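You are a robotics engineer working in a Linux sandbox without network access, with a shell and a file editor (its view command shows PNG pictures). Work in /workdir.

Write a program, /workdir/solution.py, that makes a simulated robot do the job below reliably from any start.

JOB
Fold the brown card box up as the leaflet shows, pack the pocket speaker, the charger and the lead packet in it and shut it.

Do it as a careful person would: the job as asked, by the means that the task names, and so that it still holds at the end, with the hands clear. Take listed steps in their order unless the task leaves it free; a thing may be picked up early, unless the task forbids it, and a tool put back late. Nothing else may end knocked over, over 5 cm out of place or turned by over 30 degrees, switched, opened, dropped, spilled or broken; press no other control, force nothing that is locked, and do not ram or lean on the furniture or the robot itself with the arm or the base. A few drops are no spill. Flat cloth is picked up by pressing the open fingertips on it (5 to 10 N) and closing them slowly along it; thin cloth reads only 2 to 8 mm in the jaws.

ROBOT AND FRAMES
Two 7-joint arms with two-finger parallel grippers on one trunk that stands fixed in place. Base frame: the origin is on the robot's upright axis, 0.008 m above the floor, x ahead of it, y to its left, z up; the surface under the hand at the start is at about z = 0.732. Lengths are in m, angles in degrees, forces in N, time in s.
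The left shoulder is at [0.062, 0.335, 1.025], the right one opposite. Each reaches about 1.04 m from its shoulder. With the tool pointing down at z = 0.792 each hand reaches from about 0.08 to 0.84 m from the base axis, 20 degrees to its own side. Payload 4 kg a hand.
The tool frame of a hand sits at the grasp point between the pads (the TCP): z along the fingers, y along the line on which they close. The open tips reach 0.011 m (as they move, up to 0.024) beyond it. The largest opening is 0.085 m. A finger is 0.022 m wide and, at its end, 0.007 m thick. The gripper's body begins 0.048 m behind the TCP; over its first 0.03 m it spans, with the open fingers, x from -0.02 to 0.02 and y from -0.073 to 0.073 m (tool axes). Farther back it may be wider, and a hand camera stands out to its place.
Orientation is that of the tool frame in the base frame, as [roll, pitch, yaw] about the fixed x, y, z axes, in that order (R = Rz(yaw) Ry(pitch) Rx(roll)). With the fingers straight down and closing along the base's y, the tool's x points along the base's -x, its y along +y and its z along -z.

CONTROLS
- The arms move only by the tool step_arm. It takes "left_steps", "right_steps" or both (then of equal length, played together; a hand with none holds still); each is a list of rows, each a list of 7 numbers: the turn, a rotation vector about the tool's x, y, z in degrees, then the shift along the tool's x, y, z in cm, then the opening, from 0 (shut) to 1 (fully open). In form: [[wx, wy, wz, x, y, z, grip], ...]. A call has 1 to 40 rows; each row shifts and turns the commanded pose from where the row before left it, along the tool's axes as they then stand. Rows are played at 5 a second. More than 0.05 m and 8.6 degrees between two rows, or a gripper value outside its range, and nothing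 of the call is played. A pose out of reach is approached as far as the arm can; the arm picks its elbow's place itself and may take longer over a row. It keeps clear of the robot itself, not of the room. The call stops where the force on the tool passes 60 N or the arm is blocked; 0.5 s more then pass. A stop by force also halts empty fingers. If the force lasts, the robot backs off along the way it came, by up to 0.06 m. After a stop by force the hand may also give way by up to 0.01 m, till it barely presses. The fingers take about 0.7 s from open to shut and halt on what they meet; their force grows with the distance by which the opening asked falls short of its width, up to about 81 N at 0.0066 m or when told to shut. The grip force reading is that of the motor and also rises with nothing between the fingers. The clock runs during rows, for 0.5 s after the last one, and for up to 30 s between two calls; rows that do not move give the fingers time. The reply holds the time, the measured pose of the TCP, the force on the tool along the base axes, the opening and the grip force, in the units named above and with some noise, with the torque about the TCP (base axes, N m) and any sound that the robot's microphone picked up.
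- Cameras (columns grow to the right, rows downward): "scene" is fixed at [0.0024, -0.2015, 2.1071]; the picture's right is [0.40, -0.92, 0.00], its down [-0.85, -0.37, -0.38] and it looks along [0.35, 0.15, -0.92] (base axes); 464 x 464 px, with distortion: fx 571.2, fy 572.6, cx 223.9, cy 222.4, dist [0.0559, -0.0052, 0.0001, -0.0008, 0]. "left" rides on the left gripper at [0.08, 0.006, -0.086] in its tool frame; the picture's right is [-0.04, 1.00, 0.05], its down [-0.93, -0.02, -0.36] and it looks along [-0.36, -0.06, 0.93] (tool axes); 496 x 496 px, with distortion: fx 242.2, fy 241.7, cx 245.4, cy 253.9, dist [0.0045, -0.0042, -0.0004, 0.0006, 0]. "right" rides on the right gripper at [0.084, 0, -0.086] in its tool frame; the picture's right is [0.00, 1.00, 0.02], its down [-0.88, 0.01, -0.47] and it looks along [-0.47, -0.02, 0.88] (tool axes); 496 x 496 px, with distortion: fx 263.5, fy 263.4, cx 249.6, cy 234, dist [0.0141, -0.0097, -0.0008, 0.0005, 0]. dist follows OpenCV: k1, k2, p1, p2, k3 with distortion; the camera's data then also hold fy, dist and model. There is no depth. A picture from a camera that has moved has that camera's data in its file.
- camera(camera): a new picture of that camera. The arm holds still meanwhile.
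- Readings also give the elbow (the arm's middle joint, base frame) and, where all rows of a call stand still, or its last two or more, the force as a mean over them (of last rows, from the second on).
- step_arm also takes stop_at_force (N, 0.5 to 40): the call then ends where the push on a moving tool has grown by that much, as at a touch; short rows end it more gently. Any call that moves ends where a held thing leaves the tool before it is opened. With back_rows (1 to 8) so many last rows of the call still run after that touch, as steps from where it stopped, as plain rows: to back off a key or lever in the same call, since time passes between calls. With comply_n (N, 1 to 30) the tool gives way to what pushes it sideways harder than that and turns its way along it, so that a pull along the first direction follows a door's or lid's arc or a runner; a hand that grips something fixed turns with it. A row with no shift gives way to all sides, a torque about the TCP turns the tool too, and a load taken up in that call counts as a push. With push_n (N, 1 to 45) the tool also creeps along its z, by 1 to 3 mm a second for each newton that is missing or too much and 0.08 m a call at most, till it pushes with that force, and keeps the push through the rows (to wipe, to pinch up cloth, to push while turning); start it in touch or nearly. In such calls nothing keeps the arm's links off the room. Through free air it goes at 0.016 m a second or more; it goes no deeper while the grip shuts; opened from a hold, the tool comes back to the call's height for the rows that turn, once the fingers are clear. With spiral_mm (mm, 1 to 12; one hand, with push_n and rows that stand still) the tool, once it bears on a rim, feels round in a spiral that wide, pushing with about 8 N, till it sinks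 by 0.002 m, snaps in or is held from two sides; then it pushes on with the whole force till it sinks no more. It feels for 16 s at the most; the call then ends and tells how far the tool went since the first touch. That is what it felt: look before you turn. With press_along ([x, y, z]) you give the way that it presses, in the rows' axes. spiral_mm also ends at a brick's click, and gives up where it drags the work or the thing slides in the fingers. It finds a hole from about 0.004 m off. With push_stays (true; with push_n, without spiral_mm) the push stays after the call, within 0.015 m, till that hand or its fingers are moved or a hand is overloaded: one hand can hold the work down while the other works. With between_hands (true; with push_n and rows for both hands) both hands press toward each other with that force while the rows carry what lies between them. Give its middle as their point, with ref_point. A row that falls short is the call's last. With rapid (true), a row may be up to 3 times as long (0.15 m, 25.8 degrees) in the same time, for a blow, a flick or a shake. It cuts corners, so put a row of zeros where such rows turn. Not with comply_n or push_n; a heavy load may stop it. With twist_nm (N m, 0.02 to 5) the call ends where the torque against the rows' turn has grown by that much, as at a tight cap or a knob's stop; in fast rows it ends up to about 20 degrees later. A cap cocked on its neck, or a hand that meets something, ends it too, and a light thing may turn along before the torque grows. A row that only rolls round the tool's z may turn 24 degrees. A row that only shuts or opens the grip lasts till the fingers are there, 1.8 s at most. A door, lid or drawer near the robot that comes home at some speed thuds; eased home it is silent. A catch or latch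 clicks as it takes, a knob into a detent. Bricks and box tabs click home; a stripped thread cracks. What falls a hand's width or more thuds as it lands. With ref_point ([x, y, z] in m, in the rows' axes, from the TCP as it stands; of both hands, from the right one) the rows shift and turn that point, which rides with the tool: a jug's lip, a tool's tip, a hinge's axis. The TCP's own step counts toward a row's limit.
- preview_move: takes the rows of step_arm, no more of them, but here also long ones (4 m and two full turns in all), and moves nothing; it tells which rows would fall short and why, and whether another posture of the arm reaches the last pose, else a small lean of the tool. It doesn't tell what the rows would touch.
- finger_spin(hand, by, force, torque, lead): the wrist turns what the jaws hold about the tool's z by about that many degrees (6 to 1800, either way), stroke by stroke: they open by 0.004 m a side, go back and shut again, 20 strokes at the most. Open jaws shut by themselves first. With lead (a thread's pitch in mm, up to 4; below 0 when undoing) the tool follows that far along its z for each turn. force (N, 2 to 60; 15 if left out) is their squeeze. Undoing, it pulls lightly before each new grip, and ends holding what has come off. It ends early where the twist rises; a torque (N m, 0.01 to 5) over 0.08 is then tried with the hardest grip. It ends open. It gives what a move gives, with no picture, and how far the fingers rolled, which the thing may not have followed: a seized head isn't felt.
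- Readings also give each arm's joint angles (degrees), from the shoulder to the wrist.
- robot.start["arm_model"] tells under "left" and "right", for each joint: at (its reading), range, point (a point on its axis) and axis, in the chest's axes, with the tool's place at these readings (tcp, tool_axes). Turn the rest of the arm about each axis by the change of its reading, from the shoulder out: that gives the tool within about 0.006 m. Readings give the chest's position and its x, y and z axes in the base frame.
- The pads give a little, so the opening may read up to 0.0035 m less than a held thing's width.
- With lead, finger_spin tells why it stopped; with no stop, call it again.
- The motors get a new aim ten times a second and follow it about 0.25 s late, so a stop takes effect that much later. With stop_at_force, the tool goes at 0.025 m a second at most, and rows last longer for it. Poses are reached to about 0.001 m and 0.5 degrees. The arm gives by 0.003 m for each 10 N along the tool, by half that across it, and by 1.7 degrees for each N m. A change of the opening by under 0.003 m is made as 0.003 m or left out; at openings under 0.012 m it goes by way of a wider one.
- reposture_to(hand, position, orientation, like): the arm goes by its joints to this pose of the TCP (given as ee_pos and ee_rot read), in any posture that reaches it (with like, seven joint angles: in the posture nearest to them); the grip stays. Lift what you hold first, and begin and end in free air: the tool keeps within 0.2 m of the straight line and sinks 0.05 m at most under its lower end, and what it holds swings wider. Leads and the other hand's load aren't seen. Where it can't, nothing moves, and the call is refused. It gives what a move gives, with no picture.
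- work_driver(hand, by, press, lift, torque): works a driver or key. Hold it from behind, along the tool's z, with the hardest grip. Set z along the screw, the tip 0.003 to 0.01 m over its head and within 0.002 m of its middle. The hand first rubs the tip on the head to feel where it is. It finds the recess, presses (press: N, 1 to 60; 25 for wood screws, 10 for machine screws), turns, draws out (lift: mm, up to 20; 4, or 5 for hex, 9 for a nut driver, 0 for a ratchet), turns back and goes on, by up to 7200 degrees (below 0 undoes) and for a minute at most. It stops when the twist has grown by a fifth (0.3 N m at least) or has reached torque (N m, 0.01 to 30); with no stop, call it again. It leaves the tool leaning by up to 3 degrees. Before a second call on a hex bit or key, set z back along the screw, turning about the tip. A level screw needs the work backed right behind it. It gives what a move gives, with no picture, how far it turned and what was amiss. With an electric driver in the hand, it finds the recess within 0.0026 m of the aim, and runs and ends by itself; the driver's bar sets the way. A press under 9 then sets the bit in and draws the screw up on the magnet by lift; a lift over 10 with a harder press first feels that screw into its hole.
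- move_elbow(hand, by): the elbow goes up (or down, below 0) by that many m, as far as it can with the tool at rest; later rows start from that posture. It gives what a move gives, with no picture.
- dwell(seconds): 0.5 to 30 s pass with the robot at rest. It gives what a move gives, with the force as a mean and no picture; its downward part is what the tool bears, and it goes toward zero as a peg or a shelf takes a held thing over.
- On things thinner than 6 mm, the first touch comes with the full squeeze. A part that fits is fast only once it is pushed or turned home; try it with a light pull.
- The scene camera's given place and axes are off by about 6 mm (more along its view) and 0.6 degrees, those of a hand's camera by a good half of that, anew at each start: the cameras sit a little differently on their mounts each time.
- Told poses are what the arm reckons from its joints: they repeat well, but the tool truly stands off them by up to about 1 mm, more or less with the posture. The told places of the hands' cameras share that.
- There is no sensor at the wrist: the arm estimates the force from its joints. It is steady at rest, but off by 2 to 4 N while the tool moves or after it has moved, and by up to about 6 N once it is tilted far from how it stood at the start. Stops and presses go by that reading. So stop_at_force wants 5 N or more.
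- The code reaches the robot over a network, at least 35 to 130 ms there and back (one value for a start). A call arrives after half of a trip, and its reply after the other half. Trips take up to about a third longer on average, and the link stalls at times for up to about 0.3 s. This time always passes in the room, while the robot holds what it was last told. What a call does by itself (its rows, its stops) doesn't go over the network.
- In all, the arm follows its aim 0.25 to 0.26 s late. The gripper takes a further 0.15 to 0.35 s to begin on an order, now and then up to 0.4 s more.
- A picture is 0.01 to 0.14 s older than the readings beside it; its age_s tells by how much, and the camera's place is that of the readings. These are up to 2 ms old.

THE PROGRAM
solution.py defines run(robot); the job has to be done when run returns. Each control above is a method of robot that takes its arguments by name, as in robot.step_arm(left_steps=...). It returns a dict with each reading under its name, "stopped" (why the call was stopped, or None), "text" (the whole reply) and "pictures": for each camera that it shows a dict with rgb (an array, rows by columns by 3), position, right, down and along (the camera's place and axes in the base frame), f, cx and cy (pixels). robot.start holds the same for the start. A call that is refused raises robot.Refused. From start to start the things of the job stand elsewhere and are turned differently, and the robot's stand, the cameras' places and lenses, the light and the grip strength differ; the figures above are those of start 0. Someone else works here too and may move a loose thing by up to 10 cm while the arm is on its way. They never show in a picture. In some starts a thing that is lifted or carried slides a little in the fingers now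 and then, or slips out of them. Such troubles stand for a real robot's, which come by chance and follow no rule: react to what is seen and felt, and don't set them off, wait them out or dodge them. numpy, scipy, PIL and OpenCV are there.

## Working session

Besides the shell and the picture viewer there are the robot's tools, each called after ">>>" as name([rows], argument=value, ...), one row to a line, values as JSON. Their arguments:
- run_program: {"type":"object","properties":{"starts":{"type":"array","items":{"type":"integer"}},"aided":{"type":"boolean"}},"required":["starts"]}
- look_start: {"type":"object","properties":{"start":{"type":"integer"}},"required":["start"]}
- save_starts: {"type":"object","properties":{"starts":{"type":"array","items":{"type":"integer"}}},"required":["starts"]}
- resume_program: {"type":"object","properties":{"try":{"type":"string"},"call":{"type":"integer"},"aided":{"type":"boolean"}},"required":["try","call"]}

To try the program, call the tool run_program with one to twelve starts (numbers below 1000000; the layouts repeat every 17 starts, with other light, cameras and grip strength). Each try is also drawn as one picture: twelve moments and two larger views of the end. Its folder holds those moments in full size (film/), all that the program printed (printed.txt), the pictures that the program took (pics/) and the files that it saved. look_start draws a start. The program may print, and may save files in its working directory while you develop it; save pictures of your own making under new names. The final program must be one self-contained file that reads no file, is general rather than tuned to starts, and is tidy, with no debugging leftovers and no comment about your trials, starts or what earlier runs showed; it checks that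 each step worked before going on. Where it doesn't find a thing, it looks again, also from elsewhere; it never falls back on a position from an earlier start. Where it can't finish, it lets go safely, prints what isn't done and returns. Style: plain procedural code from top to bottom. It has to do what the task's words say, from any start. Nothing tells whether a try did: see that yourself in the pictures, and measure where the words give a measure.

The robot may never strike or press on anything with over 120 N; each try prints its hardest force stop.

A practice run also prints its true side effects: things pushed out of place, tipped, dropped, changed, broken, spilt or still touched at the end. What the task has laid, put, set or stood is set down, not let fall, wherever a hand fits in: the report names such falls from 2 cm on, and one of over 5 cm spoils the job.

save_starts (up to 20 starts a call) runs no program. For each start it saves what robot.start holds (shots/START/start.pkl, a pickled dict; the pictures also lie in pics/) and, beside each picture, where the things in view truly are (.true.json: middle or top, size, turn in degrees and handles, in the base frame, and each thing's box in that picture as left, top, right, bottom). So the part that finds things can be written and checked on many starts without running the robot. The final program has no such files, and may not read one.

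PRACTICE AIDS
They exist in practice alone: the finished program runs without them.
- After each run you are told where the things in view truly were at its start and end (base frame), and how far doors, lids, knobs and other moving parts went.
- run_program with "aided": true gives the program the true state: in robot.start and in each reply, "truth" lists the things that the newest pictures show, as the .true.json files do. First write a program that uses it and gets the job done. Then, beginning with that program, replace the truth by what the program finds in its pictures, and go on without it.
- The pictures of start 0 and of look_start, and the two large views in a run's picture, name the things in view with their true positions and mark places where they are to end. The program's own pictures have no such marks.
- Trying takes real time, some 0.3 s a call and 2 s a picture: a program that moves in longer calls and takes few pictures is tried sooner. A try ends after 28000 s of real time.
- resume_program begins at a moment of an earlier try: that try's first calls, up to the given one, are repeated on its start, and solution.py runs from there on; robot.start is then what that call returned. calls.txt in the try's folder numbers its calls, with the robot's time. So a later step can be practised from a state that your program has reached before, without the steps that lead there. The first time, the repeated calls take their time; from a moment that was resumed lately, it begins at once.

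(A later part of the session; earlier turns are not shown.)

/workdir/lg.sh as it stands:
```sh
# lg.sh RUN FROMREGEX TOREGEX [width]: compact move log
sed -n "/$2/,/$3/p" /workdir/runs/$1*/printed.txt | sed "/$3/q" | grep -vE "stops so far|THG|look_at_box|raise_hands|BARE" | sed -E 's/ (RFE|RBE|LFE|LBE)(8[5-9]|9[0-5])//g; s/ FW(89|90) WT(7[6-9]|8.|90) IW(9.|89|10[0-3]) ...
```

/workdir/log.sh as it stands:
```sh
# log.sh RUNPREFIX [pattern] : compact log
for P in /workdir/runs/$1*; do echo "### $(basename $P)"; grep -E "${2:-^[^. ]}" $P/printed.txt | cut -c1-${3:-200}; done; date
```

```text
start 144: the program ran to its end; ended at 673 s after 359 calls; force stops 0; side effects: none; picture: runs/081_start144/film.png
truly, at the start (base frame, m): brown card box middle [0.632, 0.032, 0.747], turned -98.0 degrees; pocket speaker middle [0.669, -0.266, 0.757], turned 41.0 degrees; brown card box inside top [0.634, 0.032, 0.749], turned -98.0 degrees; charger middle [0.601, 0.291, 0.755], turned -102.0 degrees; lead packet middle [0.738, 0.21, 0.754], turned -112.0 degrees; brown card box left front ear middle [0.565, 0.151, 0.747], turned to -0.0 degrees (shut 90.0, open 0.0); brown card box right front ear middle [0.537, -0.065, 0.747], turned to -0.0 degrees (shut 90.0, open 0.0); brown card box right side middle [0.618, -0.076, 0.747], turned to 0.0 degrees (shut 90.0, open 0.0); brown card box left side middle [0.646, 0.141, 0.747], turned to 0.0 degrees (shut 90.0, open 0.0); brown card box inner wall middle [0.503, 0.049, 0.747], turned to 0.0 degrees (shut 90.0, open 0.0); brown card box wall top middle [0.528, 0.046, 0.747], turned to -0.0 degrees (shut 90.0, open 0.0); brown card box front wall middle [0.553, 0.043, 0.747], turned to -0.0 degrees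 (shut 90.0, open 0.0); brown card box right back ear middle [0.696, -0.086, 0.747], turned to 0.0 degrees (shut 90.0, open 0.0); brown card box left back ear middle [0.724, 0.13, 0.747], turned to 0.0 degrees (shut 90.0, open 0.0)
truly, at the end (base frame, m): brown card box middle [0.566, 0.08, 0.747], turned -84.0 degrees; brown card box inside top [0.568, 0.08, 0.749], turned -84.0 degrees; brown card box right lid wing middle [0.579, 0.0, 0.777], turned to 91.8 degrees (shut 90.0, open 0.0); brown card box left lid wing middle [0.562, 0.161, 0.777], turned to 92.2 degrees (shut 90.0, open 0.0); brown card box right side middle [0.576, -0.006, 0.77], turned to 89.6 degrees (shut 90.0, open 0.0); brown card box left side middle [0.557, 0.166, 0.77], turned to 89.7 degrees (shut 90.0, open 0.0); brown card box left back ear middle [0.613, 0.147, 0.77], turned to 89.4 degrees (shut 90.0, open 0.0); brown card box lid middle [0.573, 0.081, 0.794], turned to 91.5 degrees (shut 90.0, open 0.0); brown card box wall top middle [0.513, 0.074, 0.792], turned to 89.9 degrees (shut 90.0, open 0.0); brown card box back wall middle [0.624, 0.086, 0.77], turned to 87.1 degrees (shut 90.0, open 0.0); brown card box lid flap middle [0.521, 0.075, 0.777], turned to 87.8 degrees (shut 90.0, open 0.0); brown card box inner wall middle [0.517, 0.075, 0.77], turned to 89.2 degrees (shut 90.0, open 0.0); brown card box front wall middle [0.51, 0.074, 0.77], turned to 89.3 degrees (shut 90.0, open 0.0)
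truly, parts that move: brown card box left front ear turns from 90 (shut) to 0 (open) degrees: -0 at the start, -3.7 to 156.4 on the way, 89.6 at the end; brown card box right front ear turns from 90 (shut) to 0 (open) degrees: -0 at the start, -2.7 to 152.1 on the way, 89.6 at the end; brown card box right side turns from 90 (shut) to 0 (open) degrees: 0 at the start, 0 to 135.7 on the way, 89.6 at the end; brown card box left side turns from 90 (shut) to 0 (open) degrees: 0 at the start, 0 to 136.2 on the way, 89.7 at the end; brown card box inner wall turns from 90 (shut) to 0 (open) degrees: 0 at the start, -6.7 to 109.1 on the way, 89.2 at the end; brown card box wall top turns from 90 (shut) to 0 (open) degrees: -0 at the start, -0.9 to 98.1 on the way, 89.9 at the end; brown card box front wall turns from 90 (shut) to 0 (open) degrees: -0 at the start, -0 to 90.7 on the way, 89.3 at the end; brown card box right back ear turns from 90 (shut) to 0 (open) degrees: 0 at the start, -2.7 to 152 on the way, 89.3 at the end

start 145: the program ran to its end; ended at 485 s after 268 calls; force stops 0; side effects: none; picture: runs/081_start145/film.png
truly, at the start (base frame, m): brown card box middle [0.514, 0.035, 0.751], turned 69.0 degrees; pocket speaker middle [0.702, 0.226, 0.76], turned 81.0 degrees; brown card box inside top [0.513, 0.035, 0.753], turned 69.0 degrees; charger middle [0.362, -0.129, 0.759], turned 53.0 degrees; lead packet middle [0.47, 0.225, 0.759], turned -51.0 degrees; brown card box left side middle [0.475, -0.067, 0.751], turned to 0.0 degrees (shut 90.0, open 0.0); brown card box left back ear middle [0.401, -0.038, 0.751], turned to 0.0 degrees (shut 90.0, open 0.0); brown card box left front ear middle [0.551, -0.097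, 0.751], turned to -0.0 degrees (shut 90.0, open 0.0); brown card box left lid wing middle [0.334, 0.0, 0.751], turned to 0.0 degrees (shut 90.0, open 0.0); brown card box right back ear middle [0.481, 0.165, 0.751], turned to 0.0 degrees (shut 90.0, open 0.0); brown card box right lid wing middle [0.405, 0.183, 0.751], turned to 0.0 degrees (shut 90.0, open 0.0); brown card box back wall middle [0.441, 0.064, 0.751], turned to -0.0 degrees (shut 90.0, open 0.0); brown card box front wall middle [0.588, 0.006, 0.751], turned to -0.0 degrees (shut 90.0, open 0.0); brown card box right side middle [0.554, 0.136, 0.751], turned to 0.0 degrees (shut 90.0, open 0.0); brown card box wall top middle [0.612, -0.004, 0.751], turned to -0.0 degrees (shut 90.0, open 0.0); brown card box inner wall middle [0.636, -0.013, 0.751], turned to 0.0 degrees (shut 90.0, open 0.0)
truly, at the end (base frame, m): brown card box middle [0.46, 0.09, 0.751], turned -86.0 degrees; pocket speaker middle [0.715, 0.259, 0.76], turned 81.0 degrees; brown card box inside top [0.462, 0.09, 0.753], turned -86.0 degrees; charger middle [0.385, -0.224, 0.759], turned 53.0 degrees; lead packet middle [0.439, 0.332, 0.759], turned -51.0 degrees; brown card box left back ear middle [0.51, 0.159, 0.778], turned to 89.6 degrees (shut 90.0, open 0.0); brown card box left side middle [0.455, 0.18, 0.774], turned to 80.3 degrees (shut 90.0, open 0.0); brown card box right front ear middle [0.411, 0.022, 0.781], turned to 89.4 degrees (shut 90.0, open 0.0); brown card box left front ear middle [0.404, 0.149, 0.778], turned to 90.7 degrees (shut 90.0, open 0.0); brown card box inner wall middle [0.33, 0.082, 0.751], turned to -0.0 degrees (shut 90.0, open 0.0); brown card box wall top middle [0.355, 0.084, 0.751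], turned to 0.0 degrees (shut 90.0, open 0.0); brown card box front wall middle [0.381, 0.085, 0.751], turned to 0.0 degrees (shut 90.0, open 0.0); brown card box back wall middle [0.539, 0.095, 0.751], turned to 0.0 degrees (shut 90.0, open 0.0); brown card box right side middle [0.466, -0.002, 0.773], turned to 73.8 degrees (shut 90.0, open 0.0); brown card box right back ear middle [0.518, 0.025, 0.78], turned to 88.5 degrees (shut 90.0, open 0.0); brown card box left lid wing middle [0.61, 0.198, 0.751], turned to 0.0 degrees (shut 90.0, open 0.0)
truly, parts that move: brown card box left side turns from 90 (shut) to 0 (open) degrees: 0 at the start, 0 to 135.7 on the way, 80.3 at the end; brown card box left back ear turns from 90 (shut) to 0 (open) degrees: 0 at the start, -2.7 to 153.2 on the way, 89.6 at the end; brown card box left front ear turns from 90 (shut) to 0 (open) degrees: -0 at the start, -2.7 to 155.2 on the way, 90.7 at the end; brown card box left lid wing turns from 90 (shut) to 0 (open) degrees: 0 at the start, 0 to 0 on the way, 0 at the end; brown card box right back ear turns from 90 (shut) to 0 (open) degrees: 0 at the start, -1.6 to 150.6 on the way, 88.5 at the end; brown card box right lid wing turns from 90 (shut) to 0 (open) degrees: 0 at the start, 0 to 0 on the way, 0 at the end; brown card box back wall turns from 90 (shut) to 0 (open) degrees: -0 at the start, -0 to -0 on the way, 0 at the end; brown card box front wall turns from 90 (shut) to 0 (open) degrees: -0 at the start, -0 to -0 on the way, 0 at the end

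start 146: the program ran to its end; ended at 804 s after 410 calls; force stops 0; side effects: none; picture: runs/081_start146/film.png
truly, at the start (base frame, m): brown card box middle [0.487, 0.029, 0.744], turned 1.0 degrees; pocket speaker middle [0.512, 0.335, 0.752], turned -23.0 degrees; brown card box inside top [0.487, 0.031, 0.745], turned 1.0 degrees; charger middle [0.645, 0.251, 0.752], turned -104.0 degrees; lead packet middle [0.448, -0.256, 0.751], turned 144.0 degrees; brown card box lid flap middle [0.483, 0.252, 0.744], turned to 0.0 degrees (shut 90.0, open 0.0); brown card box lid middle [0.485, 0.182, 0.744], turned to -0.0 degrees (shut 90.0, open 0.0); brown card box left lid wing middle [0.386, 0.183, 0.744], turned to 0.0 degrees (shut 90.0, open 0.0); brown card box right lid wing middle [0.583, 0.186, 0.744], turned to 0.0 degrees (shut 90.0, open 0.0); brown card box inner wall middle [0.489, -0.102, 0.744], turned to 0.0 degrees (shut 90.0, open 0.0); brown card box wall top middle [0.489, -0.076, 0.744], turned to -0.0 degrees (shut 90.0, open 0.0); brown card box back wall middle [0.486, 0.108, 0.744], turned to -0.0 degrees (shut 90.0, open 0.0); leaflet middle [0.662, -0.358, 0.875], turned -96.0 degrees; brown card box front wall middle [0.488, -0.05, 0.744], turned to -0.0 degrees (shut 90.0, open 0.0); brown card box right front ear middle [0.597, -0.051, 0.744], turned to -0.0 degrees (shut 90.0, open 0.0); brown card box left back ear middle [0.377, 0.106, 0.744], turned to 0.0 degrees (shut 90.0, open 0.0)
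truly, at the end (base frame, m): brown card box middle [0.484, 0.162, 0.744], turned -90.0 degrees; brown card box right lid wing middle [0.487, 0.081, 0.771], turned to 95.5 degrees (shut 90.0, open 0.0); brown card box left lid wing middle [0.487, 0.243, 0.771], turned to 93.3 degrees (shut 90.0, open 0.0); brown card box right side middle [0.484, 0.075, 0.766], turned to 89.3 degrees (shut 90.0, open 0.0); brown card box left side middle [0.484, 0.248, 0.766], turned to 89.3 degrees (shut 90.0, open 0.0); brown card box lid middle [0.489, 0.162, 0.787], turned to 91.2 degrees (shut 90.0, open 0.0); brown card box wall top middle [0.431, 0.162, 0.789], turned to 84.7 degrees (shut 90.0, open 0.0); brown card box back wall middle [0.541, 0.162, 0.766], turned to 90.4 degrees (shut 90.0, open 0.0); brown card box lid flap middle [0.438, 0.162, 0.768], turned to 89.1 degrees (shut 90.0, open 0.0); brown card box inner wall middle [0.435, 0.162, 0.767], turned to 94.4 degrees (shut 90.0, open 0.0); brown card box front wall middle [0.427, 0.162, 0.766], turned to 89.4 degrees (shut 90.0, open 0.0); leaflet middle [0.662, -0.358, 0.875], turned -96.0 degrees
truly, parts that move: brown card box lid flap turns from 90 (shut) to 0 (open) degrees: 0 at the start, -0.8 to 117.4 on the way, 89.1 at the end; brown card box lid turns from 90 (shut) to 0 (open) degrees: -0 at the start, -0.2 to 91.2 on the way, 91.2 at the end; brown card box left lid wing turns from 90 (shut) to 0 (open) degrees: 0 at the start, -0.3 to 158.3 on the way, 93.3 at the end; brown card box right lid wing turns from 90 (shut) to 0 (open) degrees: 0 at the start, 0 to 162.4 on the way, 95.5 at the end; brown card box inner wall turns from 90 (shut) to 0 (open) degrees: 0 at the start, -1.4 to 119.7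 on the way, 94.4 at the end; brown card box wall top turns from 90 (shut) to 0 (open) degrees: -0 at the start, -0.1 to 89.8 on the way, 84.7 at the end; brown card box back wall turns from 90 (shut) to 0 (open) degrees: -0 at the start, -0.3 to 90.5 on the way, 90.4 at the end; brown card box front wall turns from 90 (shut) to 0 (open) degrees: -0 at the start, -0.2 to 90.7 on the way, 89.4 at the end

start 147: the program ran to its end; ended at 656 s after 335 calls; force stops 0; side effects: none; picture: runs/081_start147/film.png
truly, at the start (base frame, m): brown card box middle [0.436, 0.179, 0.733], turned -179.0 degrees; pocket speaker middle [0.32, 0.448, 0.741], turned 99.0 degrees; brown card box inside top [0.436, 0.177, 0.734], turned -179.0 degrees; charger middle [0.416, 0.491, 0.742], turned 25.0 degrees; lead packet middle [0.571, -0.105, 0.741], turned 8.0 degrees; brown card box right lid wing middle [0.341, 0.021, 0.733], turned to 0.0 degrees (shut 90.0, open 0.0); brown card box lid middle [0.439, 0.025, 0.733], turned to -0.0 degrees (shut 90.0, open 0.0); brown card box lid flap middle [0.441, -0.044, 0.733], turned to 0.0 degrees (shut 90.0, open 0.0); brown card box right back ear middle [0.329, 0.098, 0.733], turned to 0.0 degrees (shut 90.0, open 0.0); brown card box back wall middle [0.438, 0.099, 0.733], turned to -0.0 degrees (shut 90.0, open 0.0); brown card box inner wall middle [0.433, 0.309, 0.733], turned to 0.0 degrees (shut 90.0, open 0.0); brown card box left lid wing middle [0.538, 0.025, 0.733], turned to 0.0 degrees (shut 90.0, open 0.0); brown card box wall top middle [0.434, 0.284, 0.733], turned to -0.0 degrees (shut 90.0, open 0.0); brown card box right side middle [0.327, 0.176, 0.733], turned to 0.0 degrees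 (shut 90.0, open 0.0); brown card box front wall middle [0.434, 0.258, 0.733], turned to -0.0 degrees (shut 90.0, open 0.0); brown card box left back ear middle [0.547, 0.102, 0.733], turned to 0.0 degrees (shut 90.0, open 0.0)
truly, at the end (base frame, m): brown card box left lid wing middle [0.443, 0.295, 0.763], turned to 91.6 degrees (shut 90.0, open 0.0); brown card box right lid wing middle [0.426, 0.134, 0.763], turned to 94.9 degrees (shut 90.0, open 0.0); brown card box left side middle [0.439, 0.301, 0.756], turned to 89.6 degrees (shut 90.0, open 0.0); brown card box right side middle [0.421, 0.128, 0.756], turned to 89.6 degrees (shut 90.0, open 0.0); brown card box lid middle [0.437, 0.214, 0.779], turned to 91.9 degrees (shut 90.0, open 0.0); brown card box wall top middle [0.377, 0.22, 0.778], turned to 89.7 degrees (shut 90.0, open 0.0); brown card box back wall middle [0.488, 0.208, 0.756], turned to 87.1 degrees (shut 90.0, open 0.0); brown card box lid flap middle [0.385, 0.219, 0.762], turned to 87.5 degrees (shut 90.0, open 0.0); brown card box inner wall middle [0.381, 0.22, 0.756], turned to 89.4 degrees (shut 90.0, open 0.0); brown card box front wall middle [0.374, 0.22, 0.756], turned to 89.3 degrees (shut 90.0, open 0.0); leaflet middle [0.781, -0.116, 0.864], turned -78.0 degrees
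truly, parts that move: brown card box right lid wing turns from 90 (shut) to 0 (open) degrees: 0 at the start, 0 to 161.5 on the way, 94.9 at the end; brown card box lid turns from 90 (shut) to 0 (open) degrees: -0 at the start, -0.6 to 92.6 on the way, 91.9 at the end; brown card box lid flap turns from 90 (shut) to 0 (open) degrees: 0 at the start, -1.2 to 117.5 on the way, 87.5 at the end; brown card box right back ear turns from 90 (shut) to 0 (open) degrees: 0 at the start, -1.6 to 153.2 on the way, 89.3 at the end; brown card box back wall turns from 90 (shut) to 0 (open) degrees: -0 at the start, -0.4 to 90.5 on the way, 87.1 at the end; brown card box inner wall turns from 90 (shut) to 0 (open) degrees: 0 at the start, -7.3 to 108.3 on the way, 89.4 at the end; brown card box left lid wing turns from 90 (shut) to 0 (open) degrees: 0 at the start, 0 to 156 on the way, 91.6 at the end; brown card box wall top turns from 90 (shut) to 0 (open) degrees: -0 at the start, -0 to 98 on the way, 89.7 at the end

start 149: the program ran to its end; ended at 693 s after 381 calls; force stops 0; side effects: none; picture: runs/081_start149/film.png
truly, at the start (base frame, m): brown card box middle [0.452, 0.083, 0.735], turned -120.0 degrees; pocket speaker middle [0.598, 0.235, 0.744], turned 71.0 degrees; brown card box inside top [0.453, 0.082, 0.737], turned -120.0 degrees; charger middle [0.517, 0.339, 0.744], turned 125.0 degrees; lead packet middle [0.518, -0.254, 0.743], turned 162.0 degrees; brown card box right lid wing middle [0.537, -0.08, 0.735], turned to 0.0 degrees (shut 90.0, open 0.0); leaflet middle [0.663, -0.348, 0.866], turned -92.0 degrees; brown card box right back ear middle [0.465, -0.051, 0.735], turned to 0.0 degrees (shut 90.0, open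 0.0); brown card box lid middle [0.584, 0.006, 0.735], turned to -0.0 degrees (shut 90.0, open 0.0); brown card box lid flap middle [0.644, -0.029, 0.735], turned to 0.0 degrees (shut 90.0, open 0.0); brown card box left front ear middle [0.436, 0.218, 0.735], turned to -0.0 degrees (shut 90.0, open 0.0); brown card box right side middle [0.397, -0.012, 0.735], turned to 0.0 degrees (shut 90.0, open 0.0); brown card box back wall middle [0.52, 0.043, 0.735], turned to -0.0 degrees (shut 90.0, open 0.0); brown card box left side middle [0.506, 0.177, 0.735], turned to 0.0 degrees (shut 90.0, open 0.0); brown card box left back ear middle [0.574, 0.137, 0.735], turned to 0.0 degrees (shut 90.0, open 0.0); brown card box right front ear middle [0.326, 0.029, 0.735], turned to -0.0 degrees (shut 90.0, open 0.0)
truly, at the end (base frame, m): brown card box middle [0.437, 0.161, 0.735], turned -99.0 degrees; brown card box inside top [0.438, 0.161, 0.737], turned -99.0 degrees; brown card box left lid wing middle [0.454, 0.241, 0.763], turned to 89.9 degrees (shut 90.0, open 0.0); brown card box left side middle [0.45, 0.247, 0.758], turned to 89.4 degrees (shut 90.0, open 0.0); brown card box right lid wing middle [0.429, 0.081, 0.763], turned to 95.9 degrees (shut 90.0, open 0.0); brown card box right back ear middle [0.48, 0.092, 0.758], turned to 89.4 degrees (shut 90.0, open 0.0); brown card box right side middle [0.424, 0.075, 0.758], turned to 89.7 degrees (shut 90.0, open 0.0); brown card box lid middle [0.444, 0.16, 0.779], turned to 93.8 degrees (shut 90.0, open 0.0); brown card box wall top middle [0.384, 0.169, 0.78], turned to 90.2 degrees (shut 90.0, open 0.0); brown card box back wall middle [0.494, 0.152, 0.758], turned to 87.3 degrees (shut 90.0, open 0.0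); brown card box lid flap middle [0.392, 0.168, 0.76], turned to 85.8 degrees (shut 90.0, open 0.0); brown card box inner wall middle [0.388, 0.168, 0.758], turned to 88.9 degrees (shut 90.0, open 0.0); brown card box front wall middle [0.38, 0.169, 0.758], turned to 89.3 degrees (shut 90.0, open 0.0); leaflet middle [0.663, -0.348, 0.866], turned -92.0 degrees
truly, parts that move: brown card box right lid wing turns from 90 (shut) to 0 (open) degrees: 0 at the start, 0 to 164.2 on the way, 95.9 at the end; brown card box right back ear turns from 90 (shut) to 0 (open) degrees: 0 at the start, -1.6 to 152.8 on the way, 89.4 at the end; brown card box lid turns from 90 (shut) to 0 (open) degrees: -0 at the start, -0 to 93.8 on the way, 93.8 at the end; brown card box lid flap turns from 90 (shut) to 0 (open) degrees: 0 at the start, -1.9 to 117.5 on the way, 85.8 at the end; brown card box left front ear turns from 90 (shut) to 0 (open) degrees: -0 at the start, -2.9 to 155.5 on the way, 89.6 at the end; brown card box right side turns from 90 (shut) to 0 (open) degrees: 0 at the start, 0 to 135.1 on the way, 89.7 at the end; brown card box back wall turns from 90 (shut) to 0 (open) degrees: -0 at the start, -0.3 to 90.4 on the way, 87.3 at the end; brown card box left side turns from 90 (shut) to 0 (open) degrees: 0 at the start, 0 to 135.8 on the way, 89.4 at the end

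start 151: the program ran to its end; ended at 712 s after 391 calls; force stops 0; side effects: none; picture: runs/081_start151/film.png
truly, at the start (base frame, m): brown card box middle [0.506, -0.006, 0.75], turned -76.0 degrees; pocket speaker middle [0.539, -0.192, 0.759], turned 73.0 degrees; brown card box inside top [0.507, -0.006, 0.752], turned -76.0 degrees; charger middle [0.648, 0.201, 0.759], turned 144.0 degrees; lead packet middle [0.37, 0.175, 0.758], turned -130.0 degrees; brown card box left back ear middle [0.555, 0.119, 0.75], turned to 0.0 degrees (shut 90.0, open 0.0); brown card box left lid wing middle [0.632, 0.128, 0.75], turned to 0.0 degrees (shut 90.0, open 0.0); brown card box left side middle [0.479, 0.1, 0.75], turned to 0.0 degrees (shut 90.0, open 0.0); brown card box right front ear middle [0.453, -0.132, 0.75], turned to -0.0 degrees (shut 90.0, open 0.0); brown card box right side middle [0.533, -0.112, 0.75], turned to 0.0 degrees (shut 90.0, open 0.0); brown card box front wall middle [0.429, -0.026, 0.75], turned to -0.0 degrees (shut 90.0, open 0.0); brown card box wall top middle [0.404, -0.032, 0.75], turned to -0.0 degrees (shut 90.0, open 0.0); brown card box inner wall middle [0.379, -0.038, 0.75], turned to 0.0 degrees (shut 90.0, open 0.0); brown card box left front ear middle [0.4, 0.079, 0.75], turned to -0.0 degrees (shut 90.0, open 0.0); brown card box right back ear middle [0.609, -0.092, 0.75], turned to 0.0 degrees (shut 90.0, open 0.0); brown card box lid middle [0.654, 0.032, 0.75], turned to -0.0 degrees (shut 90.0, open 0.0)
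truly, at the end (base frame, m): brown card box right lid wing middle [0.474, 0.033, 0.778], turned to 93.8 degrees (shut 90.0, open 0.0); brown card box left lid wing middle [0.465, 0.195, 0.778], turned to 91.9 degrees (shut 90.0, open 0.0); brown card box right side middle [0.47, 0.027, 0.773], turned to 89.4 degrees (shut 90.0, open 0.0); brown card box left side middle [0.46, 0.2, 0.773], turned to 89.4 degrees (shut 90.0, open 0.0); brown card box lid middle [0.472, 0.114, 0.794], turned to 94.0 degrees (shut 90.0, open 0.0); brown card box wall top middle [0.411, 0.11, 0.796], turned to 79.0 degrees (shut 90.0, open 0.0); brown card box back wall middle [0.522, 0.117, 0.773], turned to 87.3 degrees (shut 90.0, open 0.0); brown card box lid flap middle [0.42, 0.111, 0.775], turned to 85.7 degrees (shut 90.0, open 0.0); brown card box inner wall middle [0.415, 0.11, 0.775], turned to 100.0 degrees (shut 90.0, open 0.0); brown card box front wall middle [0.408, 0.11, 0.773], turned to 89.5 degrees (shut 90.0, open 0.0); leaflet middle [0.729, -0.354, 0.882], turned -91.0 degrees
truly, parts that move: brown card box left back ear turns from 90 (shut) to 0 (open) degrees: 0 at the start, -4.7 to 154 on the way, 89.5 at the end; brown card box left lid wing turns from 90 (shut) to 0 (open) degrees: 0 at the start, -0.3 to 157.1 on the way, 91.9 at the end; brown card box left side turns from 90 (shut) to 0 (open) degrees: 0 at the start, 0 to 136.7 on the way, 89.4 at the end; brown card box right front ear turns from 90 (shut) to 0 (open) degrees: -0 at the start, -0.9 to 152.8 on the way, 89.6 at the end; brown card box right side turns from 90 (shut) to 0 (open) degrees: 0 at the start, 0 to 134.6 on the way, 89.4 at the end; brown card box front wall turns from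 90 (shut) to 0 (open) degrees: -0 at the start, -0 to 90.8 on the way, 89.5 at the end; brown card box wall top turns from 90 (shut) to 0 (open) degrees: -0 at the start, -0 to 92.1 on the way, 79 at the end; brown card box inner wall turns from 90 (shut) to 0 (open) degrees: 0 at the start, -3.8 to 121.8 on the way, 100 at the end
```

```bash
cd /workdir; ./log.sh 081 '^(>>|[a-z]|St|Tr|The)' 130 | grep -v 'click, click\|held thing left'
```

```text
### 081_start136
The box is folded, packed and shut.
### 081_start138
The box is folded, packed and shut.
### 081_start139
The box is folded, packed and shut.
### 081_start140
### 081_start142
The box is folded, packed and shut.
### 081_start143
the charger can't be made out; trying again
Stopped, as the charger can't be made out. Not done: bringing the box round, folding the right side, folding the left side, foldin
### 081_start144
The box is folded, packed and shut.
### 081_start145
the finger does not get to the inner wall's edge; trying again
the finger does not get to the inner wall's edge; trying again
Stopped, as the finger does not get to the inner wall's edge. Not done: folding and locking the front wall, folding the back wall,
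### 081_start146
The box is folded, packed and shut.
### 081_start147
The box is folded, packed and shut.
### 081_start149
The box is folded, packed and shut.
### 081_start151
The box is folded, packed and shut.
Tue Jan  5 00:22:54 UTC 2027
```

```bash
cd /workdir && ./lg.sh 081_start145 'step 6' 'step 7' 170 | head -16; echo; tail -50 runs/081_start140/printed.txt | cut -c1-170
```

```text
== step 6 fold_front_wall () call 217 t=380
LOC 220 [0.96] 462 90 -86 err[0.6 -1.0 0.2 0.2] t0 RS76/74 LS79/74 0.2s
221 386 fold:1285 L[-92 11 19] e[0 1 1] F[-2 -1 0] w35.7/0 R[60 -109 150] e[0 -1 0] F[0 -1 -2] w85.0/0 | RS74 LS74 err[0.6 -1.0 0.2 0.2]
224 388 fold:1287 L[-87 12 20] e[0 0 0] F[-1 0 2] w2.8/33 | RS74 err[-0.4 -0.9 0.2 0.2]
226 391 raise:1210 R[1 -121 14] e[-1 0 0] F[-1 1 -1] w85.0/0 | RS74 err[-0.4 -0.9 0.2 0.2]
227 394 push:1205 R[0 -119 2] e[0 24 0] F[5 -34 7] w85.0/1 | RS74 err[-0.4 -0.9 0.2 0.2]
228 396 push:1205 R[-1 -119 3] e[1 24 1] F[5 -33 6] w85.0/0 | RS74 err[-0.4 -0.9 0.2 0.2]
229 400 push:1205 R[-1 -119 3] e[1 24 1] F[4 -33 5] w85.0/0 | RS74 err[-0.4 -0.9 0.2 0.2]
230 402 push:1205 R[-1 -119 3] e[1 24 1] F[4 -34 4] w85.0/1 | RS74 err[0.6 -1.0 0.2 0.2]
231 406 push:1205 R[-1 -119 3] e[1 24 2] F[3 -33 3] w85.0/1 | RS74 err[-0.4 -0.9 0.2 0.2]
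232 408 push:1205 R[-1 -119 3] e[1 24 2] F[3 -34 2] w85.0/1 | RS74 err[-0.4 -0.9 0.2 0.2]
the finger does not get to the inner wall's edge; trying again
233 412 let:347 L[-87 27 79] e[0 0 -1] F[0 0 1] w22.7/0 R[-1 -123 63] e[0 1 0] F[0 0 -2] w85.0/0 | RS74 LS80 err[0.6 -1.0 0.2 0.2]
LOC 237 [0.93] 462 90 -86 err[0.9 -1.4 0.2 0.4] t0 IW2/0 RS75/74 LS83/80 0.2s
238 422 fold:1285 L[-92 12 20] e[0 0 0] F[-3 1 1] w35.7/0 R[60 -110 150] e[0 0 0] F[-1 0 0] w85.0/0 | RS74 LS80 err[0.9 -1.4 0.2 0.4]
241 424 fold:1287 L[-86 12 20] e[0 0 0] F[0 1 -1] w2.8/33 | RS74 err[-0.1 -1.3 0.2 0.4]

. 318 605 pick_up:965 R[189 3 10] e[-0 0 0] F[1 3 1] w70.0/0 | FW89 WT91 IW88 BW28 FLA68 RS90 RFE90 RBE90 RW93 LS91 LFE90 LBE89 LW96 err[-0.7 0.2 0.2 -0.5] t0
. 319 606 set_jaws:310 R[189 3 9] e[-0 0 -0] F[1 3 1] w64.0/0 | FW89 WT91 IW88 BW28 FLA68 RS90 RFE90 RBE90 RW93 LS91 LFE90 LBE89 LW96 err[-0.7 0.2 0.2 -0.5] t0
. 320 608 set_jaws:310 R[189 3 10] e[-0 -0 -0] F[1 3 1] w68.0/0 | FW89 WT91 IW88 BW28 FLA68 RS90 RFE90 RBE90 RW93 LS91 LFE90 LBE89 LW96 err[-0.7 0.2 0.2 -0.5] t0
. 321 609 set_jaws:310 R[189 3 8] e[-0 0 -0] F[1 3 1] w61.2/0 | FW89 WT91 IW88 BW28 FLA68 RS90 RFE90 RBE90 RW93 LS91 LFE90 LBE89 LW96 err[-0.7 0.2 0.2 -0.5] t0
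. 322 610 set_jaws:310 R[189 3 9] e[-0 0 -0] F[1 3 1] w65.2/0 | FW89 WT91 IW88 BW28 FLA68 RS90 RFE90 RBE90 RW93 LS91 LFE90 LBE89 LW96 err[-0.7 0.2 0.2 -0.5] t0
. 323 611 set_jaws:310 R[189 3 7] e[-0 0 -0] F[1 3 1] w58.0/0 | FW89 WT91 IW88 BW28 FLA68 RS90 RFE90 RBE90 RW93 LS91 LFE90 LBE89 LW96 err[-0.7 0.2 0.2 -0.5] t0
. 324 612 set_jaws:310 R[189 3 8] e[-0 0 -0] F[1 3 1] w62.0/0 | FW89 WT91 IW88 BW28 FLA68 RS90 RFE90 RBE90 RW93 LS91 LFE90 LBE89 LW96 err[-0.7 0.2 0.2 -0.5] t0
. 325 613 set_jaws:310 R[189 3 7] e[-0 -0 -0] F[1 3 1] w55.2/0 | FW89 WT91 IW88 BW28 FLA68 RS90 RFE90 RBE90 RW93 LS91 LFE90 LBE89 LW96 err[-0.7 0.2 0.2 -0.5] t0
. 326 614 set_jaws:310 R[189 3 7] e[-0 0 -0] F[1 3 1] w59.2/0 | FW89 WT91 IW88 BW28 FLA68 RS90 RFE90 RBE90 RW93 LS91 LFE90 LBE89 LW96 err[-0.7 0.2 0.2 -0.5] t0
. 327 615 set_jaws:310 R[189 3 6] e[-0 0 -0] F[1 3 1] w51.9/0 | FW89 WT91 IW88 BW28 FLA68 RS90 RFE90 RBE90 RW93 LS91 LFE90 LBE89 LW96 err[-0.7 0.2 0.2 -0.5] t0
. 328 617 set_jaws:310 R[189 3 7] e[-0 0 -0] F[1 3 1] w56.0/0 | FW89 WT91 IW88 BW28 FLA68 RS90 RFE90 RBE90 RW93 LS91 LFE90 LBE89 LW96 err[-0.7 0.2 0.2 -0.5] t0
. 329 618 set_jaws:310 R[189 3 6] e[-0 0 -0] F[1 1 1] w50.0/4 | FW89 WT91 IW88 BW28 FLA68 RS90 RFE90 RBE90 RW93 LS91 LFE90 LBE89 LW96 err[-0.7 0.2 0.2 -0.5] t0
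. 330 618 set_jaws:310 R[189 3 6] e[-0 0 0] F[1 2 1] w54.0/0 | FW89 WT91 IW88 BW28 FLA68 RS90 RFE90 RBE90 RW93 LS91 LFE90 LBE89 LW96 err[-0.7 0.2 0.2 -0.5] t0
. 331 620 set_jaws:310 R[189 3 6] e[-0 0 -0] F[1 2 1] w50.0/16 | FW89 WT91 IW88 BW28 FLA68 RS90 RFE90 RBE90 RW93 LS91 LFE90 LBE89 LW96 err[-0.7 0.2 0.2 -0.5] t0
>> 332 ['stopped in row 4 (right hand): the held thing left the tool; the commanded pose is now the measured one']
. 332 621 pick_up:969 R[189 3 39] e[0 0 0] F[2 2 -1] w46.8/0 | FW89 WT91 IW88 BW28 FLA68 RS90 RFE90 RBE90 RW93 LS91 LFE90 LBE89 LW96 err[-0.7 0.2 0.2 -0.5] t0
the arm stopped: stopped in row 4 (right hand): the held thing left the tool; the commanded pose is now the measured one; trying again
. 333 624 let_go:347 L[-431 -82 395] e[0 0 0] F[-1 -1 -0] w85.0/0 R[189 3 103] e[-0 0 -0] F[1 2 -1] w66.8/0 | FW89 WT91 IW88 BW28 FLA68 RS90 RFE90 RBE90 RW93 LS91 LFE90 L
. 334 625 raise_hands:336 R[189 3 191] e[-1 -0 -1] F[1 1 -1] w66.8/0 | FW89 WT91 IW88 BW28 FLA68 RS90 RFE90 RBE90 RW93 LS91 LFE90 LBE89 LW96 err[-0.7 0.2 0.2 -0.5] t0
. 335 629 look_at_box:841 L[-110 35 189] e[0 -0 1] F[-0 -1 0] w85.0/0 R[110 26 189] e[-0 -0 0] F[1 1 -0] w84.0/0 | FW89 WT91 IW88 BW28 FLA68 RS90 RFE90 RBE90 RW93 LS91 LF
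LOC 337 [0.92] 500 -27 272 err[-0.5 0.4 0.2 -0.5] t0 IW100/88 BW28/28 0.2s
THG 337 | poc 511 -214 53x53 e 0.5 -1.3 l2.0 a0 | cha 590 197 36x47 e -0.8 -1.8 l-0.5 a-1 | lea 477 218 34x59 e 0.7 -2.1 l2.1 a0
. 338 632 hover_over:924 L[-431 -81 336] e[0 0 -1] F[-0 -1 -0] w85.0/0 | FW89 WT91 IW88 BW28 FLA68 RS90 RFE90 RBE90 RW93 LS91 LFE90 LBE89 LW96 err[-0.5 0.4 0.2 -0.5] t0
. 339 634 hover_over:928 R[189 2 150] e[-1 0 -1] F[2 3 0] w84.0/0 | FW89 WT91 IW88 BW28 FLA68 RS90 RFE90 RBE90 RW93 LS91 LFE90 LBE89 LW96 err[-0.5 0.4 0.2 -0.5] t0
THG 340 | poc 510 -214 54x54 e 0.5 -1.0 l3.2 a0
. 341 635 hover_over:928 R[188 3 54] e[0 -1 0] F[1 1 1] w84.0/0 | FW89 WT91 IW88 BW28 FLA68 RS90 RFE90 RBE90 RW93 LS91 LFE90 LBE89 LW96 err[-0.5 0.4 0.2 -0.5] t0
THG 342 | poc 510 -215 56x56 e 0.4 -1.6 l5.5 a0
. 343 637 pick_up:964 R[188 3 32] e[-0 -0 -0] F[0 1 1] w70.0/0 | FW89 WT91 IW88 BW28 FLA68 RS90 RFE90 RBE90 RW93 LS91 LFE90 LBE89 LW96 err[-0.5 0.4 0.2 -0.5] t0
. 344 638 pick_up:965 R[188 3 10] e[0 0 0] F[0 2 1] w70.0/0 | FW89 WT91 IW88 BW28 FLA68 RS90 RFE90 RBE90 RW93 LS91 LFE90 LBE89 LW96 err[-0.5 0.4 0.2 -0.5] t0
. 345 639 set_jaws:310 R[188 3 9] e[-0 0 -0] F[0 2 1] w64.0/0 | FW89 WT91 IW88 BW28 FLA68 RS90 RFE90 RBE90 RW93 LS91 LFE90 LBE89 LW96 err[-0.5 0.4 0.2 -0.5] t0
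. 346 640 set_jaws:310 R[188 3 10] e[-0 0 -0] F[0 2 1] w68.0/0 | FW89 WT91 IW88 BW28 FLA68 RS90 RFE90 RBE90 RW93 LS91 LFE90 LBE89 LW96 err[-0.5 0.4 0.2 -0.5] t0
. 347 642 set_jaws:310 R[188 3 8] e[-0 0 -0] F[0 2 1] w60.8/0 | FW89 WT91 IW88 BW28 FLA68 RS90 RFE90 RBE90 RW93 LS91 LFE90 LBE89 LW96 err[-0.5 0.4 0.2 -0.5] t0
. 348 643 set_jaws:310 R[188 3 9] e[-0 0 -0] F[0 2 1] w65.2/0 | FW89 WT91 IW88 BW28 FLA68 RS90 RFE90 RBE90 RW93 LS91 LFE90 LBE89 LW96 err[-0.5 0.4 0.2 -0.5] t0
. 349 644 set_jaws:310 R[188 3 7] e[-0 0 -0] F[0 2 1] w58.0/0 | FW89 WT91 IW88 BW28 FLA68 RS90 RFE90 RBE90 RW93 LS91 LFE90 LBE89 LW96 err[-0.5 0.4 0.2 -0.5] t0
. 350 645 set_jaws:310 R[188 3 8] e[-0 0 -0] F[0 2 1] w62.0/0 | FW89 WT91 IW88 BW28 FLA68 RS90 RFE90 RBE90 RW93 LS91 LFE90 LBE89 LW96 err[-0.5 0.4 0.2 -0.5] t0
. 351 646 set_jaws:310 R[188 3 7] e[-0 0 -0] F[0 2 1] w55.2/0 | FW89 WT91 IW88 BW28 FLA68 RS90 RFE90 RBE90 RW93 LS91 LFE90 LBE89 LW96 err[-0.5 0.4 0.2 -0.5] t0
. 352 647 set_jaws:310 R[188 3 7] e[-0 0 -0] F[0 2 1] w59.2/0 | FW89 WT91 IW88 BW28 FLA68 RS90 RFE90 RBE90 RW93 LS91 LFE90 LBE89 LW96 err[-0.5 0.4 0.2 -0.5] t0
. 353 648 set_jaws:310 R[188 3 6] e[-0 0 -0] F[0 2 1] w53.2/0 | FW89 WT91 IW88 BW28 FLA68 RS90 RFE90 RBE90 RW93 LS91 LFE90 LBE89 LW96 err[-0.5 0.4 0.2 -0.5] t0
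. 354 649 set_jaws:310 R[188 3 7] e[-0 0 -0] F[0 2 1] w57.3/0 | FW89 WT91 IW88 BW28 FLA68 RS90 RFE90 RBE90 RW93 LS91 LFE90 LBE89 LW96 err[-0.5 0.4 0.2 -0.5] t0
. 355 650 set_jaws:310 R[188 3 6] e[-0 -0 -0] F[0 2 1] w51.2/0 | FW89 WT91 IW88 BW28 FLA68 RS90 RFE90 RBE90 RW93 LS91 LFE90 LBE89 LW96 err[-0.5 0.4 0.2 -0.5] t0
. 356 652 set_jaws:310 R[188 3 7] e[-0 0 -0] F[0 2 1] w55.2/0 | FW89 WT91 IW88 BW28 FLA68 RS90 RFE90 RBE90 RW93 LS91 LFE90 LBE89 LW96 err[-0.5 0.4 0.2 -0.5] t0
. 357 652 set_jaws:310 R[188 2 6] e[0 0 -0] F[0 2 1] w50.4/16 | FW89 WT91 IW88 BW28 FLA68 RS90 RFE90 RBE90 RW93 LS91 LFE90 LBE89 LW96 err[-0.5 0.4 0.2 -0.5] t0
. 358 654 pick_up:969 R[189 2 39] e[-0 0 -0] F[1 1 -2] w50.4/16 | FW89 WT91 IW88 BW28 FLA68 RS90 RFE90 RBE90 RW93 LS91 LFE90 LBE89 LW96 err[-0.5 0.4 0.2 -0.5] t0
>> 359 ['stopped in row 6 (right hand): the held thing left the tool; the commanded pose is now the measured one']
. 359 656 pack:1040 R[120 3 64] e[0 0 0] F[2 1 0] w48.0/0 | FW89 WT91 IW88 BW28 FLA68 RS90 RFE90 RBE90 RW93 LS91 LFE90 LBE89 LW96 err[-0.5 0.4 0.2 -0.5] t0
Stopped, as the arm stopped: stopped in row 6 (right hand): the held thing left the tool; the commanded pose is now the measured one. Not done: packing the pocket speaker
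. 360 658 let_go:347 L[-431 -81 396] e[0 0 -0] F[0 -1 -1] w85.0/0 R[120 2 129] e[-0 0 -1] F[1 1 -0] w68.0/0 | FW89 WT91 IW88 BW28 FLA68 RS90 RFE90 RBE90 RW93 LS91 LFE90 L
. 361 660 raise_hands:336 R[120 3 189] e[-0 -0 0] F[1 1 -1] w68.0/0 | FW89 WT91 IW88 BW28 FLA68 RS90 RFE90 RBE90 RW93 LS91 LFE90 LBE89 LW96 err[-0.5 0.4 0.2 -0.5] t0
END 361 t=660 FW89 WT91 IW88 BW28 FLA68 RS90 RFE90 RBE90 RW93 LS91 LFE90 LBE89 LW96 err[-0.5 0.4 0.2 -0.5] t0
                                                                                                                                                                          
```

```bash
cd /workdir && ./lg.sh 081_start140 'step 8' 'step 9' 130 | grep -v set_jaws | head -30; grep -n 'set_jaws' runs/081_start140/printed.txt | cut -c1-90 | grep -v '/0 '
```

```text
== step 8 pack ('pocket speaker',) call 269 t=542
LOC 272 [0.88] 500 -27 272 err[-0.5 0.3 0.2 -0.5] t0 IW100/88 BW27/28 0.2s
273 547 hover:924 L[-431 -81 334] e[0 0 1] F[-1 -2 0] w85.0/0 | FW89 WT91 IW88 BW28 FLA68 RW93 LS91 LW96 err[-0.5 0.3 0.2 -0.5]
274 549 hover:928 R[290 -36 150] e[0 1 0] F[1 2 0] w85.0/0 | FW89 WT91 IW88 BW28 FLA68 RW93 LS91 LW96 err[-0.5 0.3 0.2 -0.5]
276 550 hover:928 R[288 -36 55] e[1 0 0] F[0 1 1] w85.0/0 | FW89 WT91 IW88 BW28 FLA68 RW93 LS91 LW96 err[-0.5 0.3 0.2 -0.5]
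279 556 overview:781 L[-246 1 320] e[-1 0 0] F[-1 0 1] w85.0/0 R[193 -19 321] e[0 1 -1] F[1 0 0] w85.0/0 | FW89 WT91 IW88 BW28 FLA
282 559 overview:783 L[-327 -6 320] e[0 0 0] F[1 -1 1] w85.0/0 R[272 -32 320] e[0 0 0] F[-1 1 -1] w85.0/0 | FW89 WT91 IW88 BW28 FL
285 562 hover:924 L[-431 -81 335] e[0 0 0] F[0 0 0] w85.0/0 | FW89 WT91 IW88 BW28 FLA68 RW93 LS91 LW96 err[-0.5 0.3 0.2 -0.5]
286 564 hover:928 R[242 29 130] e[0 0 0] F[1 1 -1] w85.0/0 | FW89 WT91 IW88 BW28 FLA68 RW93 LS91 LW96 err[-0.5 0.3 0.2 -0.5]
288 566 hover:928 R[241 28 75] e[0 0 0] F[2 1 2] w85.0/0 | FW89 WT91 IW88 BW28 FLA68 RW93 LS91 LW96 err[-0.5 0.3 0.2 -0.5]
290 567 pick:964 R[240 29 33] e[0 0 0] F[2 2 0] w68.0/0 | FW89 WT91 IW88 BW28 FLA68 RW93 LS91 LW96 err[-0.5 0.3 0.2 -0.5]
291 569 pick:965 R[240 29 11] e[0 -1 0] F[1 1 1] w68.0/0 | FW89 WT91 IW88 BW28 FLA68 RW93 LS91 LW96 err[-0.5 0.3 0.2 -0.5]
292 570 set:310 R[240 29 9] e[0 -1 0] F[1 0 1] w62.0/0 | FW89 WT91 IW88 BW28 FLA68 RW93 LS91 LW96 err[-0.5 0.3 0.2 -0.5]
293 571 set:310 R[240 29 10] e[0 -1 0] F[1 0 1] w65.9/0 | FW89 WT91 IW88 BW28 FLA68 RW93 LS91 LW96 err[-0.5 0.3 0.2 -0.5]
294 572 set:310 R[240 29 8] e[0 -1 0] F[1 0 1] w59.2/0 | FW89 WT91 IW88 BW28 FLA68 RW93 LS91 LW96 err[-0.5 0.3 0.2 -0.5]
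295 573 set:310 R[240 29 9] e[0 -1 0] F[1 0 1] w63.1/0 | FW89 WT91 IW88 BW28 FLA68 RW93 LS91 LW96 err[-0.5 0.3 0.2 -0.5]
296 574 set:310 R[240 29 8] e[0 -1 0] F[1 0 1] w57.3/0 | FW89 WT91 IW88 BW28 FLA68 RW93 LS91 LW96 err[-0.5 0.3 0.2 -0.5]
297 576 set:310 R[240 29 9] e[0 -1 0] F[1 0 1] w61.2/0 | FW89 WT91 IW88 BW28 FLA68 RW93 LS91 LW96 err[-0.5 0.3 0.2 -0.5]
298 577 set:310 R[240 29 7] e[0 -1 0] F[1 0 1] w55.2/0 | FW89 WT91 IW88 BW28 FLA68 RW93 LS91 LW96 err[-0.5 0.3 0.2 -0.5]
299 578 set:310 R[240 29 8] e[0 -1 0] F[1 0 1] w59.2/0 | FW89 WT91 IW88 BW28 FLA68 RW93 LS91 LW96 err[-0.5 0.3 0.2 -0.5]
300 579 set:310 R[240 29 7] e[0 -1 0] F[1 0 1] w51.9/0 | FW89 WT91 IW88 BW28 FLA68 RW93 LS91 LW96 err[-0.5 0.3 0.2 -0.5]
301 580 set:310 R[240 29 8] e[0 -1 0] F[1 0 1] w56.0/0 | FW89 WT91 IW88 BW28 FLA68 RW93 LS91 LW96 err[-0.5 0.3 0.2 -0.5]
302 581 set:310 R[240 29 7] e[0 -1 0] F[2 0 1] w50.0/6 | FW89 WT91 IW88 BW28 FLA68 RW93 LS91 LW96 err[-0.5 0.3 0.2 -0.5]
303 582 set:310 R[240 29 7] e[0 -1 0] F[2 1 1] w54.0/0 | FW89 WT91 IW88 BW28 FLA68 RW93 LS91 LW96 err[-0.5 0.3 0.2 -0.5]
304 584 set:310 R[240 29 7] e[0 -1 0] F[2 1 1] w50.0/16 | FW89 WT91 IW88 BW28 FLA68 RW93 LS91 LW96 err[-0.5 0.3 0.2 -0.5]
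305 585 pick:969 R[239 29 39] e[0 0 -1] F[2 1 -2] w50.0/16 | FW89 WT91 IW88 BW28 FLA68 RW93 LS91 LW96 err[-0.5 0.3 0.2 -0.5]
>> 306 ['stopped in row 6 (right hand): the held thing left the tool; the commanded pose is now the measured one']
306 587 pack:1040 R[168 0 65] e[0 0 0] F[1 1 1] w47.2/0 | FW89 WT91 IW88 BW28 FLA68 RW93 LS91 LW96 err[-0.5 0.3 0.2 -0.5]
the arm stopped: stopped in row 6 (right hand): the held thing left the tool; the commanded pose is now the measured one; trying a
307 590 let:347 L[-431 -81 395] e[0 0 0] F[1 -1 -1] w85.0/0 R[168 0 130] e[0 0 -1] F[2 2 0] w67.2/0 | FW89 WT91 IW88 BW28 FLA68 RW
40:. 46 71 set_jaws:310 L[-265 4 6] e[0 0 0] F[-2 -1 0] w56.8/2 |  err[-1.1 -0.2 0.2 0.1] 
60:. 66 95 set_jaws:310 L[-196 -37 7] e[0 -0 -0] F[-1 0 1] w48.0/5 |  err[-1.1 -0.2 0.2 0.
62:. 68 97 set_jaws:310 L[-196 -37 8] e[0 -0 -0] F[0 -0 0] w48.0/16 |  err[-1.1 -0.2 0.2 0
261:. 302 581 set_jaws:310 R[240 29 7] e[0 -1 -0] F[2 0 1] w50.0/6 | FW89 WT91 IW88 BW28 F
263:. 304 584 set_jaws:310 R[240 29 7] e[0 -1 -0] F[2 1 1] w50.0/16 | FW89 WT91 IW88 BW28 
290:. 329 618 set_jaws:310 R[189 3 6] e[-0 0 -0] F[1 1 1] w50.0/4 | FW89 WT91 IW88 BW28 FL
292:. 331 620 set_jaws:310 R[189 3 6] e[-0 0 -0] F[1 2 1] w50.0/16 | FW89 WT91 IW88 BW28 F
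320:. 357 652 set_jaws:310 R[188 2 6] e[0 0 -0] F[0 2 1] w50.4/16 | FW89 WT91 IW88 BW28 FL
```

```bash
cd /workdir && grep -l 'held thing left the tool.*trying again' runs/0[4-8]*/printed.txt | while read f; do echo $f $(grep -c 'held thing left the tool.*trying again' $f) $(grep -B1 'held thing left the tool.*trying again' $f | grep -o ' \(pack\|pick_up\|park\|[a-z_]*\):[0-9]* [LR]\[[^]]*\] .* w[0-9.]*' | sed 's/ e\[.* w/ w/' | tr '\n' ';'); done
```

```text
runs/040_start5/printed.txt 1 park:908 L[243 -178 38] w50.4;
runs/045_start11/printed.txt 2 pick_up:904 R[304 145 38] w55.6; pick_up:904 R[302 146 34] w55.3;
runs/052_start37/printed.txt 2 park:948 L[-244 239 38] w59.6; pick_up:921 L[-234 -61 22] w48.8;
runs/056_start56/printed.txt 2 pick_up:925 L[-206 236 37] w52.4; pick_up:925 R[339 -132 18] w55.6;
runs/056_start59/printed.txt 1 pick_up:925 R[355 41 39] w56.4;
runs/067_start75/printed.txt 1 park:984 L[337 22 39] w48.4;
runs/071_start104/printed.txt 1 pick_up:964 R[327 58 39] w52.1;
runs/071_start112/printed.txt 1 pack:1034 L[-182 32 38] w40.5;
runs/071_start114/printed.txt 1 pick_up:964 L[-206 128 38] w45.4;
runs/072_start123/printed.txt 1 pack:1039 L[-94 1 65] w46.1;
runs/072_start126/printed.txt 1 pick_up:969 L[230 115 39] w48.8;
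runs/072_start129/printed.txt 1 pick_up:969 L[32 307 38] w45.5;
runs/075_start129/printed.txt 1 pick_up:969 L[31 307 38] w45.5;
runs/081_start140/printed.txt 2 pack:1040 R[168 0 65] w47.2; pick_up:969 R[189 3 39] w46.8;
runs/081_start143/printed.txt 1 pick_up:969 L[233 114 39] w51.1;
```

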